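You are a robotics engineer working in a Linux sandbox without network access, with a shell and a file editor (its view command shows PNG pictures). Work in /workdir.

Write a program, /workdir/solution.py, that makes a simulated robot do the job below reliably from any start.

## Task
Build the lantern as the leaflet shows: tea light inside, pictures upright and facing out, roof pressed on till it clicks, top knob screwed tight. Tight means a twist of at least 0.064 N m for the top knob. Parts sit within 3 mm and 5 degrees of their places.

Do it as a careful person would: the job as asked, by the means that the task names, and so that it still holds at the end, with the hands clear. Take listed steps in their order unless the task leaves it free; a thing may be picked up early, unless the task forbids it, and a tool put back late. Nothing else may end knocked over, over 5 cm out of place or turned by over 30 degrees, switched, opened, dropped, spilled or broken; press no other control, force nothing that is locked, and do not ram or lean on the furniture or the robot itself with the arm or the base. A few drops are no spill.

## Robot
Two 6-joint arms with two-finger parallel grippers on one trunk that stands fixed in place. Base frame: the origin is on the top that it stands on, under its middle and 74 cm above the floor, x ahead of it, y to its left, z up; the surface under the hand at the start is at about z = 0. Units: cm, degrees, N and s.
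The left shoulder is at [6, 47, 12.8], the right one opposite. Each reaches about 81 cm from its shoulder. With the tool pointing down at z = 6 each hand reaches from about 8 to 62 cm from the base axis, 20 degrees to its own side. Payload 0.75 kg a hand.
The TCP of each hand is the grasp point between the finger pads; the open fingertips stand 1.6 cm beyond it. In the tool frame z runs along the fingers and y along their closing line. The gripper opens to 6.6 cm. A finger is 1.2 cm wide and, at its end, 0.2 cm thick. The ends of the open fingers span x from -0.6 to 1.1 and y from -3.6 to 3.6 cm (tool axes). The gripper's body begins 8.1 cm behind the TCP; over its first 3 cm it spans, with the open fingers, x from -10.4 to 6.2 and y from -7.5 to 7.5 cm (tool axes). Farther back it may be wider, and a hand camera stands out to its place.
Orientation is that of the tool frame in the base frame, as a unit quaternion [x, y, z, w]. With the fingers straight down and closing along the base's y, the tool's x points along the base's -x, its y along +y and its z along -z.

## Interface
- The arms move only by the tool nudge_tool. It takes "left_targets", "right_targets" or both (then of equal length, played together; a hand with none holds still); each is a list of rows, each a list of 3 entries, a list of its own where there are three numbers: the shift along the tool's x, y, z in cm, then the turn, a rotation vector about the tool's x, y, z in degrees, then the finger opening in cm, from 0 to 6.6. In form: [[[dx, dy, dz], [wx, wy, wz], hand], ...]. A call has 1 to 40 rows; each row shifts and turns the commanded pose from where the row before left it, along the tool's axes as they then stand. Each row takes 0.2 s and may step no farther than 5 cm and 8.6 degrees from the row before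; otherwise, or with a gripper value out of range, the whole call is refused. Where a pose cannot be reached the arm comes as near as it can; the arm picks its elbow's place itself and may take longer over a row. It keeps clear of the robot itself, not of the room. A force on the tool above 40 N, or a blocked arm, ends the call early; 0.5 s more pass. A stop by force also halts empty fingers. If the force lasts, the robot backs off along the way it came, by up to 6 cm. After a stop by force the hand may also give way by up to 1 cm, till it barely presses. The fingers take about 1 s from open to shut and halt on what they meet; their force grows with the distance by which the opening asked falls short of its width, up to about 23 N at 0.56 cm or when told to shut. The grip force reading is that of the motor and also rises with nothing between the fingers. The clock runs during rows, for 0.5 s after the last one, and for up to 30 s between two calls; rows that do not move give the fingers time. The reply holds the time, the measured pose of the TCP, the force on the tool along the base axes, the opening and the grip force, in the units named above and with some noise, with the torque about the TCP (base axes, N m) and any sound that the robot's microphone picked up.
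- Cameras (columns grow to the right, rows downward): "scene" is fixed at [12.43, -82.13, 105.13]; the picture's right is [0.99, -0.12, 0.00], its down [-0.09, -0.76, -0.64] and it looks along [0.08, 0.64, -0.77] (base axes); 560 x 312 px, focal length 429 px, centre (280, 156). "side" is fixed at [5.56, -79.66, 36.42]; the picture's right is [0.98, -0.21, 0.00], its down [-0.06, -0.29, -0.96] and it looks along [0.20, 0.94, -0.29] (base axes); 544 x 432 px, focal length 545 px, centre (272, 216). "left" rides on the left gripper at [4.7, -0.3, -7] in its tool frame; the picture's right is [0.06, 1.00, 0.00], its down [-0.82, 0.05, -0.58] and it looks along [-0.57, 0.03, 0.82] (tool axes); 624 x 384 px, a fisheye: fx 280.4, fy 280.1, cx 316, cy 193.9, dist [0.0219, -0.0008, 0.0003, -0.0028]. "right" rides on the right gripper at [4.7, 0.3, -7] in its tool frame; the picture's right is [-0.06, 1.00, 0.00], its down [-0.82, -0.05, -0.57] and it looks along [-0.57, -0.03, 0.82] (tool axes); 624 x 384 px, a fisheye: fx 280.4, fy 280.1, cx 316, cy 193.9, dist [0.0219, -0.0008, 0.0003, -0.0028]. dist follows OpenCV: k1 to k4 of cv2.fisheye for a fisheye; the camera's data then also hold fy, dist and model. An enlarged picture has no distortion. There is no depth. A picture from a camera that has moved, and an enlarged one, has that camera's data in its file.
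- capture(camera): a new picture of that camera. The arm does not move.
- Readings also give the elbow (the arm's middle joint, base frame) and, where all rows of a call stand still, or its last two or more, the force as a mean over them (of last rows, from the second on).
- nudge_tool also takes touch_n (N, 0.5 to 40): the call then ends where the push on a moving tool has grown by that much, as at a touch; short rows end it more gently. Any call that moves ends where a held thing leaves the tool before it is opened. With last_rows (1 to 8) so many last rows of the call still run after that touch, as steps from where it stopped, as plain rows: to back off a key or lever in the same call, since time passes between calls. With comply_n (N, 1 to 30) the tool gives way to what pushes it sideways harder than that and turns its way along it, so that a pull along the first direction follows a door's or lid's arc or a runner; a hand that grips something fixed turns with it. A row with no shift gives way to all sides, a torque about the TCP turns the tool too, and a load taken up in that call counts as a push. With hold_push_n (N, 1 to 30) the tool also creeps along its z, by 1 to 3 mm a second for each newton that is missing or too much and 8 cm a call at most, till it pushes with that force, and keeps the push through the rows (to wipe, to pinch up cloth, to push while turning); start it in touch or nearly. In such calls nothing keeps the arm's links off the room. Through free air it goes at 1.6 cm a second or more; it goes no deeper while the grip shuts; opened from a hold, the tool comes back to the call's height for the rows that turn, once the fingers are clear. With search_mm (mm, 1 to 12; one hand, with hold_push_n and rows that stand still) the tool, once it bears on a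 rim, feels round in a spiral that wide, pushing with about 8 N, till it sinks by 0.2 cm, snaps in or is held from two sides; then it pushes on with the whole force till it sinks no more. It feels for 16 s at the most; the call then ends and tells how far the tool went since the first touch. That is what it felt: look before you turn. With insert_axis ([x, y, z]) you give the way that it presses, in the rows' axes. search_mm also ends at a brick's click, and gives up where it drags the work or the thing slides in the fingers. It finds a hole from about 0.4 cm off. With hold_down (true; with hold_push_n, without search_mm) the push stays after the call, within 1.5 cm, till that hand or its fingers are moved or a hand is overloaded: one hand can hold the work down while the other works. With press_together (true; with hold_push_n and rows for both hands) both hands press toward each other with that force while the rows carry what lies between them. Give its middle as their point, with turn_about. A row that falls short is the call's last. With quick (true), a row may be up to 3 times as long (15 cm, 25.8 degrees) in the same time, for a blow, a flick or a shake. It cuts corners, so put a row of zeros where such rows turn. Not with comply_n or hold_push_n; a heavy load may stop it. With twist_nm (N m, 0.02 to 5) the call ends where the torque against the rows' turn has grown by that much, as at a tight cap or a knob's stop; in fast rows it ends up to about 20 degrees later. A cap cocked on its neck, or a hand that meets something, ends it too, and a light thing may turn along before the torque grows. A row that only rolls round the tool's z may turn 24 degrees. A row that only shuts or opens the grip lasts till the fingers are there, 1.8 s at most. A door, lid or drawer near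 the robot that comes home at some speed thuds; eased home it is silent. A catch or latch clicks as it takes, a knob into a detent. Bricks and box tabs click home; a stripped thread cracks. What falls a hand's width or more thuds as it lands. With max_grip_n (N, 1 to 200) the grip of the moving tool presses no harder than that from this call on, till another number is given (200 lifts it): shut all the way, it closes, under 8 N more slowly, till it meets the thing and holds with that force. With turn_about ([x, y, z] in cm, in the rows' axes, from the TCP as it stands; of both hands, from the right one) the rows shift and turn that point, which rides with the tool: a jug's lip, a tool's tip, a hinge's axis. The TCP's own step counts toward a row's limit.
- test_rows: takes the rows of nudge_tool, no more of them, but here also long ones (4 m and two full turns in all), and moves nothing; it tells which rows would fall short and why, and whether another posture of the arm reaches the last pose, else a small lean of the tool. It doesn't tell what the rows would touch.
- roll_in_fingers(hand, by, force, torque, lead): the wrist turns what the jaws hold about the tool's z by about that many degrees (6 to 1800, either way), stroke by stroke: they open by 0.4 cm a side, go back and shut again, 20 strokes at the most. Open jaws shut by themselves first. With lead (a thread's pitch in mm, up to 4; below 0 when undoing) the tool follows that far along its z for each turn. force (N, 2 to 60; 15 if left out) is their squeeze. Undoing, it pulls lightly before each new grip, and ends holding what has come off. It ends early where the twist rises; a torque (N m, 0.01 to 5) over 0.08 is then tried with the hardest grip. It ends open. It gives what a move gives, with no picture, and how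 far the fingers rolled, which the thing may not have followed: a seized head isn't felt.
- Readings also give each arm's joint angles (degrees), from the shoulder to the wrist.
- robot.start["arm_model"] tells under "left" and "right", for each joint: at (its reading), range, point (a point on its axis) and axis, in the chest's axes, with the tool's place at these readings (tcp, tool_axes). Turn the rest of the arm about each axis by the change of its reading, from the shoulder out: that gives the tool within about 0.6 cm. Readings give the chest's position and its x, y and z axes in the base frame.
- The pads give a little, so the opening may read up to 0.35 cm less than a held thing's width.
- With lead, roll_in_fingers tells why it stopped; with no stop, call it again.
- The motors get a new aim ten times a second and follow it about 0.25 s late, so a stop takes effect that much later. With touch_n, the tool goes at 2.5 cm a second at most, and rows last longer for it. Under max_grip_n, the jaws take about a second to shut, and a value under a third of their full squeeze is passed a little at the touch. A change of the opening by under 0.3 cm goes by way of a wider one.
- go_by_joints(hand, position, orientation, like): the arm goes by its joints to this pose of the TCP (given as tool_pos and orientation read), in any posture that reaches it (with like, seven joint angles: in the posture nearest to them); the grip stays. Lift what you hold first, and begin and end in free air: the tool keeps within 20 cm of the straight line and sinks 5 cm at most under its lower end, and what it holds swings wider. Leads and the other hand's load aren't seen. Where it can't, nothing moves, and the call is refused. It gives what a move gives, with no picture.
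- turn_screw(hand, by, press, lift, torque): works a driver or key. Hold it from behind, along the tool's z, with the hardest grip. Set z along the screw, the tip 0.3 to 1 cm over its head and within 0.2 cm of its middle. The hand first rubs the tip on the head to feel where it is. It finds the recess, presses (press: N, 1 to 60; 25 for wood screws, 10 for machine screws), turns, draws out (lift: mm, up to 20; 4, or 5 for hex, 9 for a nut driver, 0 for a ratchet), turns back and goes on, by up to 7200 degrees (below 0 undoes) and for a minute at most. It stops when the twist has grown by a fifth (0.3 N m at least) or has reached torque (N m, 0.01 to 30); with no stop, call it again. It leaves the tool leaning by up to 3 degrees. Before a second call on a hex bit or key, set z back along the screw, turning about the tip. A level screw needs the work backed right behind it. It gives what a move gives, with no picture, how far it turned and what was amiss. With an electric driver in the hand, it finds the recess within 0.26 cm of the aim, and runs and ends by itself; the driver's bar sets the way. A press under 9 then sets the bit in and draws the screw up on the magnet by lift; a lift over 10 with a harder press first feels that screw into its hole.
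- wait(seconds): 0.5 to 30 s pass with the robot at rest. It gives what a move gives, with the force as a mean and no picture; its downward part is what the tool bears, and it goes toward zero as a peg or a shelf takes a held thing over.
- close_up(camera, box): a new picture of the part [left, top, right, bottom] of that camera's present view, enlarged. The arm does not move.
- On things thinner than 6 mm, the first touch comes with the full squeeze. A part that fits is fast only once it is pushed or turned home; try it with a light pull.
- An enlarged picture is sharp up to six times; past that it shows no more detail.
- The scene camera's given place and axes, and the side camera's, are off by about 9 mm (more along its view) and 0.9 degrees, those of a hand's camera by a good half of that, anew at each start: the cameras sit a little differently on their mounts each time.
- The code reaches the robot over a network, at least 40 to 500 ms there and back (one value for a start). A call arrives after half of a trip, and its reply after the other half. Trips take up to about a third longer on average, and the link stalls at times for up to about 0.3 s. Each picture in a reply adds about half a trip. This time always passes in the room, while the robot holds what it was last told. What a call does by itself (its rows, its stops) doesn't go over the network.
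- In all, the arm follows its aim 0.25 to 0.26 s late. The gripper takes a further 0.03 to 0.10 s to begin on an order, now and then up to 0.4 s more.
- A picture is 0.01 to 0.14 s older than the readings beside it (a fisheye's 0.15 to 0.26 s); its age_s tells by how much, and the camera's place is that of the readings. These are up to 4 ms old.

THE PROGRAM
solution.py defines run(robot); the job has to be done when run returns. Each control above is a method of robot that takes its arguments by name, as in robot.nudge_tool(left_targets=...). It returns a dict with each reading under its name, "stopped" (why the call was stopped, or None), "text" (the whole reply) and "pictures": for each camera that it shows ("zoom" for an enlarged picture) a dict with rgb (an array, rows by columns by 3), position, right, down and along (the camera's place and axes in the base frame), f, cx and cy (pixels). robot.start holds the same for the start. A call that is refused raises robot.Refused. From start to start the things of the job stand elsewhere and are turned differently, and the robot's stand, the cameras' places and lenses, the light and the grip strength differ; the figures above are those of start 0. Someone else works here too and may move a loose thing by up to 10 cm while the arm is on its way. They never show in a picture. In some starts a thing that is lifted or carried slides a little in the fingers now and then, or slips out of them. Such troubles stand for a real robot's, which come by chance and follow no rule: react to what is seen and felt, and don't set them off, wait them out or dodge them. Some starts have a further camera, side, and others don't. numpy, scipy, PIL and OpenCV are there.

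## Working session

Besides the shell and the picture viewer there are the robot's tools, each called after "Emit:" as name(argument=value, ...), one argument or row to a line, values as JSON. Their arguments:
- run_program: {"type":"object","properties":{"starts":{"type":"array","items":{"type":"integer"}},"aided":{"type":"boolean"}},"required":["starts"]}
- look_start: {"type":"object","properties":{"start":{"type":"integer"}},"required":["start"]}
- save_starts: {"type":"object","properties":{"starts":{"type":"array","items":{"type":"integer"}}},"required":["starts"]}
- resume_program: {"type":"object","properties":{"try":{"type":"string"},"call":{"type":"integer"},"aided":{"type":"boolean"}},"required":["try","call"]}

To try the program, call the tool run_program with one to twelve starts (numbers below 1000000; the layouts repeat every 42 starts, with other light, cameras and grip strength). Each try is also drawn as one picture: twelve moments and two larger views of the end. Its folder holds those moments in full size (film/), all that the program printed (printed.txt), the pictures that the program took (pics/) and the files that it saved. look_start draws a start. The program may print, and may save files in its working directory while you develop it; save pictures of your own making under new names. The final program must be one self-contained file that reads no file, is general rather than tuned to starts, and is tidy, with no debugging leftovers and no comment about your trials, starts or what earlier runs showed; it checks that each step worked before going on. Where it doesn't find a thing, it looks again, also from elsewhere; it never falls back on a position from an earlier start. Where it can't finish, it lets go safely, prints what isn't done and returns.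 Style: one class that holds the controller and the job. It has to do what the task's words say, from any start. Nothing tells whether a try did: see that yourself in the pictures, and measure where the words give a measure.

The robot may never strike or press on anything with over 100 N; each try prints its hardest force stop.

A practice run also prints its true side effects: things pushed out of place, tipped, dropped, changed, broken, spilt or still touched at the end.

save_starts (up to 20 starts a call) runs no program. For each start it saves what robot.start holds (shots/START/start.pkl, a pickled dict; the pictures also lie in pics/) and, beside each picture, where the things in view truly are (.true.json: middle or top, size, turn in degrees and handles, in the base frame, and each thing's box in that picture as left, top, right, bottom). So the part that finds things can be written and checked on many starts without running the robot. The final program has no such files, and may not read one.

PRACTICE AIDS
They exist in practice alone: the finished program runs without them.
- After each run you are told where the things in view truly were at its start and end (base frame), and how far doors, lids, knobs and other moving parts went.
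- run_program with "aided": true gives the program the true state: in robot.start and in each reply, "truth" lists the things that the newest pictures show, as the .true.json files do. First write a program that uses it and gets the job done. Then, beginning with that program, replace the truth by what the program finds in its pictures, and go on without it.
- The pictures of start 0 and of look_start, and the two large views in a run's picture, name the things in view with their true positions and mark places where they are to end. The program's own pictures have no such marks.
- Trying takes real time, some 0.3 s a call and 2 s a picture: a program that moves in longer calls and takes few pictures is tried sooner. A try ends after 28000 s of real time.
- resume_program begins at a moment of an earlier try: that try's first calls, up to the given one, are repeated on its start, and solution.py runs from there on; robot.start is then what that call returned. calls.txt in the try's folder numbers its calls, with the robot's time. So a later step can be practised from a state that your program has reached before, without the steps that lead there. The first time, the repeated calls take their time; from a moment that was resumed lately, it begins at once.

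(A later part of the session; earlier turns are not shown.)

```bash
cd /workdir && grep -v "^   m\[" runs/018_start0/printed.txt | cut -c1-190 | tail -42; sed -n '/^RESUME/,$p' runs/018_start0/solution.py;  sed -n '/^RESUME/,$p' runs/021_start0/solution.py; grep -v "^   m\[" runs/021_start0/printed.txt | cut -c1-190 | head -50
```

```text
    st[269] -0.78 off [ 0.06  0.02  3.96  0.24 -0.36 -0.15] lag [-0.01  0.12 -0.39] F [-0.4, -0.2, 4.3] 5.19
    st[270] -0.28 off [ 0.04  0.01  3.77  0.08 -0.2  -0.16] lag [-0.01  0.13 -0.48] F [0.1, -0.8, 4.1] 5.19
    st[271] -0.20 off [ 0.01 -0.03  3.56  0.08 -0.2  -0.01] lag [ 0.03  0.12 -0.47] F [0.3, -0.2, 5.2] 5.19
    st[272] -0.20 off [-0.05  0.07  3.2  -0.16  0.21  0.3 ] lag [-0.06  0.08 -0.3 ] F [0.2, 1.7, 0.8] 5.19
    st[274] -1.07 off [ 0.12  0.1   2.23  0.21  0.07 -0.1 ] lag [-0.13  0.17 -0.3 ] F [1.1, 0.5, 5.1] 5.19
    st[275] -0.44 off [ 0.14  0.05  1.81  0.27 -0.02 -0.28] lag [-0.12  0.26 -0.32] F [0.5, 0.7, 4.1] 5.19
    st[276] -0.20 off [ 0.09  0.03  1.69 -0.08 -0.17  0.12] lag [-0.15  0.28 -0.4 ] F [-0.4, -0.1, 4.0] 5.19
    st[277] -0.20 off [-0.02 -0.    1.5  -0.1  -0.17  0.11] lag [-0.14  0.21 -0.41] F [0.5, -1.1, 4.1] 5.19
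    st[279] -0.85 off [-0.06 -0.02  0.51  0.06  0.13  0.18] lag [-0.1   0.17 -0.34] F [0.4, 0.5, 3.8] 5.19
    st[280] -0.30 off [-0.01  0.07  0.23  0.04  0.13  0.16] lag [-0.17  0.18 -0.37] F [2.1, 0.1, 4.4] 5.19
    st[281] -0.20 off [0.03 0.03 0.02 0.03 0.12 0.16] lag [-0.17  0.22 -0.35] F [1.6, -0.7, 5.5] 5.19
    st[283]  1.00 off [-0.36  0.32  0.54  0.7   0.86 -0.24] lag [ 0.26 -0.09  0.16] F [1.3, -0.4, -6.6] 2.92
    st[284]  4.00 off [ 0.2   0.2   4.47  0.41 -0.19 -0.76] lag [-0.04 -0.19  0.26] F [2.9, -0.1, -7.2] 2.91
    st[289] -1.17 off [ 0.52  0.01  1.72  2.32 -0.95  0.58] lag [-0.    0.13  0.47] F [6.6, -14.5, 5.2] 2.91
    st[290] -0.20 off [ 0.32  0.05  1.64  0.9  -0.31  0.6 ] lag [-0.11  0.07  0.35] F [5.8, -13.5, 3.8] 2.92
    st[291] -0.20 off [-0.01  0.06  1.51  0.3   0.05  0.31] lag [0.01 0.03 0.29] F [3.3, -10.8, 2.9] 2.92
== checkpoint roofhover call 293 clock 384.7
    st[294] -0.25 off [ 0.03 -0.05  2.15 -1.24 -5.92 -0.13] lag [ 0.05 -0.05 -0.33] F [-7.3, 12.1, -4.7] 2.92
    st[295] -0.25 off [-0.01  0.02  1.8  -0.54 -2.27  0.05] lag [ 0.04 -0.08 -0.25] F [-6.5, 11.8, -3.3] 2.92
    st[296] -0.25 off [-0.01 -0.05  1.47 -0.32 -0.86 -0.36] lag [ 0.03 -0.03 -0.18] F [-8.0, 12.9, -4.4] 2.92
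    st[297] -0.25 off [-0.02 -0.06  1.33 -0.18 -0.5  -0.16] lag [ 0.05  0.02 -0.29] F [-5.5, 9.9, -2.6] 2.92
    st[298] -0.25 off [-0.01  0.03  0.96  0.44 -0.26  0.09] lag [ 0.06  0.   -0.17] F [-6.8, 11.8, -3.9] 2.92
    st[299] -0.25 off [-0.03 -0.08  1.02 -0.15  0.22 -0.09] lag [ 0.05  0.07 -0.48] F [-0.3, 1.2, 2.8] 2.92
    st[300] -0.25 off [ 0.04 -0.07  0.59 -0.15  0.24 -0.12] lag [-0.02  0.11 -0.31] F [2.3, -3.6, 3.1] 2.92
    st[301] -0.25 off [0.03 0.02 0.11 0.22 0.   0.04] lag [-0.03  0.09 -0.08] F [3.4, -6.1, 2.9] 2.92
  [302] nudge_tool: None heard: snap
    st[302] -0.25 off [-0.02  0.07 -0.04  0.35  0.12  0.13] lag [-0.01  0.05 -0.17] F [3.5, -6.6, 4.9] 2.92
    st[303] -0.25 off [ 0.03  0.01 -0.07 -0.2  -0.09  0.3 ] lag [-0.03  0.03 -0.4 ] F [5.4, -7.9, 11.3] 2.96
    st[304] -0.25 off [ 0.04 -0.   -0.07 -0.31 -0.09  0.31] lag [-0.05  0.02 -0.65] F [5.0, -7.7, 12.4] 2.96
    st[305] -0.25 off [ 0.03 -0.   -0.07 -0.31 -0.09  0.31] lag [-0.06  0.   -0.9 ] F [0.6, -0.6, 9.3] 2.96
[ 0.03  0.02  0.01 -0.   -0.    0.  ]
== checkpoint rooftouch call 307 clock 397.4
    st[308] -0.30 off [ 0.04  0.01 -0.   -0.08 -0.25  0.02] lag [-0.08 -0.   -1.19] F [4.2, -6.6, 15.8] 2.96
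    st[309] -0.30 off [ 0.03 -0.03 -0.01 -0.55 -0.1  -0.06] lag [-0.1  -0.01 -1.49] F [2.7, -3.8, 18.4] 2.97
    st[310] -0.30 off [ 0.03 -0.03 -0.02 -0.65 -0.1   0.06] lag [-0.12 -0.01 -1.78] F [-1.5, 5.9, 15.6] 2.97
    st[311] -0.30 off [ 0.04 -0.07 -0.01 -0.77 -0.21  0.08] lag [-0.13  0.02 -2.09] F [1.7, -0.1, 22.2] 2.97
    st[312] -0.30 off [ 0.04 -0.08 -0.02 -0.77 -0.21  0.08] lag [-0.15  0.05 -2.39] F [-2.0, 5.0, 21.1] 2.97
    st[313] -0.30 off [ 0.03 -0.09 -0.02 -0.76 -0.09  0.08] lag [-0.18  0.1  -2.69] F [-0.5, 3.3, 24.2] 2.97
    st[314] -0.30 off [ 0.04 -0.09 -0.03 -0.65 -0.09  0.07] lag [-0.2   0.15 -2.98] F [-3.9, 11.1, 22.6] 2.97
    st[315] -0.30 off [ 0.03 -0.07 -0.04 -0.3   0.03  0.04] lag [-0.23  0.2  -3.27] F [-7.2, 15.1, 22.5] 2.97
[-0.   -0.01  0.01 -0.   -0.    0.  ]
calls 317 pictures 11 cpu 3 clock 405.7
RESUME = ('/workdir/runs/017_start0/ck_panel3.pkl', 264)
def script(s):
    for p in s.panels: s.put(p, s.frame.pose @ p.seat, doubt(.05,.05,.03,.3,.3,.3), s.frame)
    thing = s.roof
    arm, grip, seat = s.loose_plan(thing, [shift(z=9.2) @ turn(z=yaw) for yaw in QUARTERS], QUARTERS, [0, -10, 10, -20, 20])
    print(arm.name, tw(grip), tw(seat))
    s.grasp(arm, thing, grip)
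    s.carry(arm, seat)
    s.lower(arm, thing.in_hand, s.frame.pose @ seat, 1.5, 2); s.watch(arm)
    s.keep('roofhover')
    s.lower(arm, thing.in_hand, s.frame.pose @ seat, -1.5, 0.25, 0.7); s.watch(arm)
    print(s.offset(arm, thing.in_hand, s.frame.pose @ seat))
    s.keep('rooftouch')
    for i in range(8):
        s.steer(arm, thing.in_hand, s.frame.pose @ seat, -0.3)
    s.watch(arm)
    print(s.offset(arm, thing.in_hand, s.frame.pose @ seat))
RESUME = ('/workdir/runs/018_start0/ck_rooftouch.pkl', 307)
def script(s):
    arm = s.arms[0]
    arm.aim = shift(z=0.6) @ arm.aim; s.send(arm, [arm.aim])
    s.release(arm, 1.6); s.lift(arm, 6)
    s.roof.seat = shift(z=9.2)
    print(s.gap_to_seat(s.arms[1], s.roof, s.roof.seat))
    thing = s.knob; print(arm.limits / DEG)
    arm, grip, seat = s.loose_plan(thing, [shift(z=13.7) @ turn(z=70)], range(0, 360, 15), [0])
    print(arm.name, tw(grip), tw(seat))
    s.grasp(arm, thing, grip)
    s.carry(arm, seat)
    s.lower(arm, thing.in_hand, s.frame.pose @ seat, 2.0, 2); s.watch(arm)
    print('in hand', tw(thing.in_hand), 'roof', tw(inv(s.frame.pose) @ s.roof.pose), 'roll', arm.angles / DEG)
    s.knob.seat = seat
    s.keep('knobhover')
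    s.lower(arm, thing.in_hand, s.frame.pose @ seat, -0.5, 0.25, 0.6); s.watch(arm)
    print(s.offset(arm, thing.in_hand, s.frame.pose @ seat))
    s.keep('knobtouch')
    for i in range(4):
        r = s.robot.roll_in_fingers(hand=arm.name, by=720, force=15, torque=0.08, lead=1.5); s.read(r); arm.aim = arm.read
        print(arm.angles / DEG, arm.opening, r['clock'], r['right_wrist_torque'], r['right_wrist_force']); print(s.offset(arm, thing.in_hand, s.frame.pose @ seat))
        s.loosen(thing, doubt(.1, .1, .3, 1, 1, 1))
        s.watch(arm)
        print(s.offset(arm, thing.in_hand, s.frame.pose @ seat))
    st[310]  1.00 off [-0.04  0.29  0.04  1.02  0.13 -0.21] lag [ 0.02 -0.09  0.51] F [-6.9, 12.0, -3.7] 4.53
    st[311]  5.00 off [-0.03  0.07  5.02  0.54  0.07 -0.66] lag [ 0.   -0.03  0.49] F [-7.2, 14.6, -6.1] 4.53
[-0.02  0.01  0.02 -0.   -0.    0.  ]
[[-175. -104.    2. -175. -105. -175.]
 [ 175.   70.  178.  175.  126.  175.]]
right [  0.1    0.     1.86   0.   180.     0.  ] [ 0.   0.  13.7  0.   0.  70. ]
    st[316] -1.60 off [ 0.18 -0.13  4.73  0.29 -0.64  0.28] lag [-0.33 -0.21 -0.38] F [0.9, 1.0, 3.7] 4.78
    st[317] -0.74 off [ 0.2  -0.15  4.05  0.11 -0.6  -0.22] lag [-0.45 -0.11 -0.42] F [0.9, 1.1, 3.6] 4.78
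    st[318] -0.33 off [ 0.   -0.03  3.72 -0.03  0.1  -0.31] lag [-0.39 -0.14 -0.42] F [1.0, 0.4, 4.5] 4.78
    st[319] -0.20 off [-0.01  0.07  3.52 -0.01  0.12 -0.17] lag [-0.38 -0.23 -0.42] F [1.4, 0.0, 4.1] 4.78
    st[321] -1.21 off [-0.04  0.    2.32 -0.04 -0.21 -0.03] lag [-0.31 -0.21 -0.41] F [1.0, 0.6, 4.6] 4.78
    st[322] -0.49 off [-0.02 -0.02  1.91  0.31 -0.13  0.25] lag [-0.31 -0.18 -0.5 ] F [0.4, 0.8, 4.8] 4.78
    st[323] -0.25 off [-0.04 -0.02  1.57 -0.03  0.22 -0.17] lag [-0.29 -0.17 -0.4 ] F [-0.7, -0.3, 1.8] 4.78
    st[324] -0.20 off [ 0.01  0.04  1.4   0.1   0.14 -0.15] lag [-0.32 -0.22 -0.43] F [0.3, 0.6, 5.3] 4.78
    st[326] -0.84 off [-0.08  0.    0.49  0.13  0.02 -0.03] lag [-0.21 -0.2  -0.35] F [0.4, 0.4, 4.5] 4.78
    st[327] -0.29 off [-0.01  0.05  0.25  0.14  0.05  0.  ] lag [-0.23 -0.25 -0.4 ] F [0.7, 1.5, 3.8] 4.78
    st[328] -0.20 off [ 0.04  0.07  0.06  0.04 -0.05  0.14] lag [-0.27 -0.3  -0.41] F [-0.2, 2.0, 3.6] 4.78
    st[329] -0.20 off [ 0.01 -0.   -0.23  0.05 -0.02  0.18] lag [-0.27 -0.27 -0.32] F [0.7, 0.9, 4.1] 4.78
    st[331]  1.00 off [-0.41 -0.41  0.53 -1.04  1.05 -0.19] lag [0.11 0.17 0.21] F [0.3, -0.5, -6.0] 2.46
    st[332]  4.00 off [-0.2  -0.22  4.35 -0.6   0.53  0.02] lag [0.13 0.22 0.42] F [-0.1, 0.3, -5.9] 2.46
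    st[337] -0.98 off [ 0.09  0.01  1.91 -0.32  0.96 -0.1 ] lag [-0.21 -0.23  1.12] F [6.9, 15.4, 4.0] 2.46
in hand [  0.12  -0.     1.58  -0.3  179.68   0.18] roof [ 0.01  0.02  9.21 -0.18 -0.02  0.15] roll [67.5  31.3  54.89  2.89 93.98 -4.94]
== checkpoint knobhover call 339 clock 439.1
    st[340] -0.25 off [ 0.05 -0.02  1.55 -0.29  0.88  0.03] lag [-0.23 -0.27  1.23] F [7.0, 16.2, 3.9] 2.46
    st[341] -0.25 off [-0.    0.07  1.31 -0.12  0.06  0.03] lag [-0.14 -0.28  1.2 ] F [6.4, 14.2, 2.4] 2.46
    st[342] -0.25 off [-0.05  0.05  1.08 -0.12  0.06  0.22] lag [-0.1  -0.24  1.18] F [6.7, 15.5, 2.9] 2.46
    st[343] -0.25 off [-0.06 -0.01  1.05 -0.09 -0.09  0.23] lag [-0.11 -0.2   0.96] F [4.4, 11.8, 2.0] 2.46
    st[344] -0.25 off [-0.05  0.01  0.91  0.23 -0.02  0.08] lag [-0.09 -0.17  0.85] F [4.8, 12.3, 2.4] 2.46
    st[345] -0.25 off [-0.04  0.05  0.89  0.33 -0.51  0.12] lag [-0.05 -0.15  0.61] F [5.6, 15.1, 6.2] 2.46
    st[346] -0.25 off [-0.05  0.03  0.88  0.26 -0.61 -0.13] lag [-0.02 -0.11  0.37] F [-0.9, -2.4, -3.0] 2.46
    st[347] -0.25 off [-0.05  0.03  0.87  0.26 -0.61 -0.13] lag [ 0.01 -0.08  0.13] F [0.4, 2.1, 3.1] 2.46
    st[348] -0.25 off [-0.04  0.04  0.86  0.16 -0.56 -0.13] lag [ 0.05 -0.06 -0.12] F [-3.9, -8.2, 0.1] 2.46
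    st[349] -0.25 off [-0.04  0.04  0.85 -0.07 -0.28 -0.05] lag [ 0.08 -0.05 -0.36] F [-4.8, -10.8, 0.9] 2.46
    st[350] -0.25 off [-0.02  0.03  0.85 -0.07 -0.28 -0.05] lag [ 0.1  -0.04 -0.61] F [-5.9, -11.7, 5.3] 2.46
[ 0.05  0.    0.88 -0.    0.    0.  ]
== checkpoint knobtouch call 352 clock 450.8
  [353] roll_in_fingers: the force on the tool changed by as much as was asked; the commanded pose is now the measured one stopped: the force on the tool changed by as much as was asked; the
[ 67.72  30.53  50.48   2.49  98.3  147.42] 6.61 505.6 [0.25, 0.01, 0.0] [-1.8, -5.2, -4.2]
[ 0.08  0.03  4.77 -0.01 -0.01 -2.65]
[ 0.06  0.03  4.92 -0.01 -0.01 -2.66]
  [356] roll_in_fingers: the jaws are shut, and hold nothing fingers rolled: 0.0 | strokes: 0 | stopped: the jaws are shut, and hold nothing
[ 67.72  30.65  50.02   2.49  98.63 147.84] 0.0 510.7 [0.22, -0.03, -0.01] [-0.7, -2.3, -3.2]
[ 0.09  0.03  5.05 -0.01 -0.01 -2.66]
[ 0.6   0.09  3.1  -0.06  0.09 -2.65]
  [359] roll_in_fingers: the jaws are shut, and hold nothing fingers rolled: 0.0 | strokes: 0 | stopped: the jaws are shut, and hold nothing
[ 67.73  30.55  50.1    2.45  98.53 147.85] 0.0 513.5 [0.19, -0.04, 0.02] [-1.3, -2.0, -2.3]
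[ 0.61  0.09  3.14 -0.06  0.08 -2.65]
[ 0.1   0.02  0.84 -0.01  0.   -2.56]
  [362] roll_in_fingers: the jaws are shut, and hold nothing fingers rolled: 0.0 | strokes: 0 | stopped: the jaws are shut, and hold nothing
[ 67.74  30.48  50.14   2.42  98.46 147.84] 0.0 516.2 [0.18, -0.02, 0.02] [-0.8, -0.8, -1.4]
```

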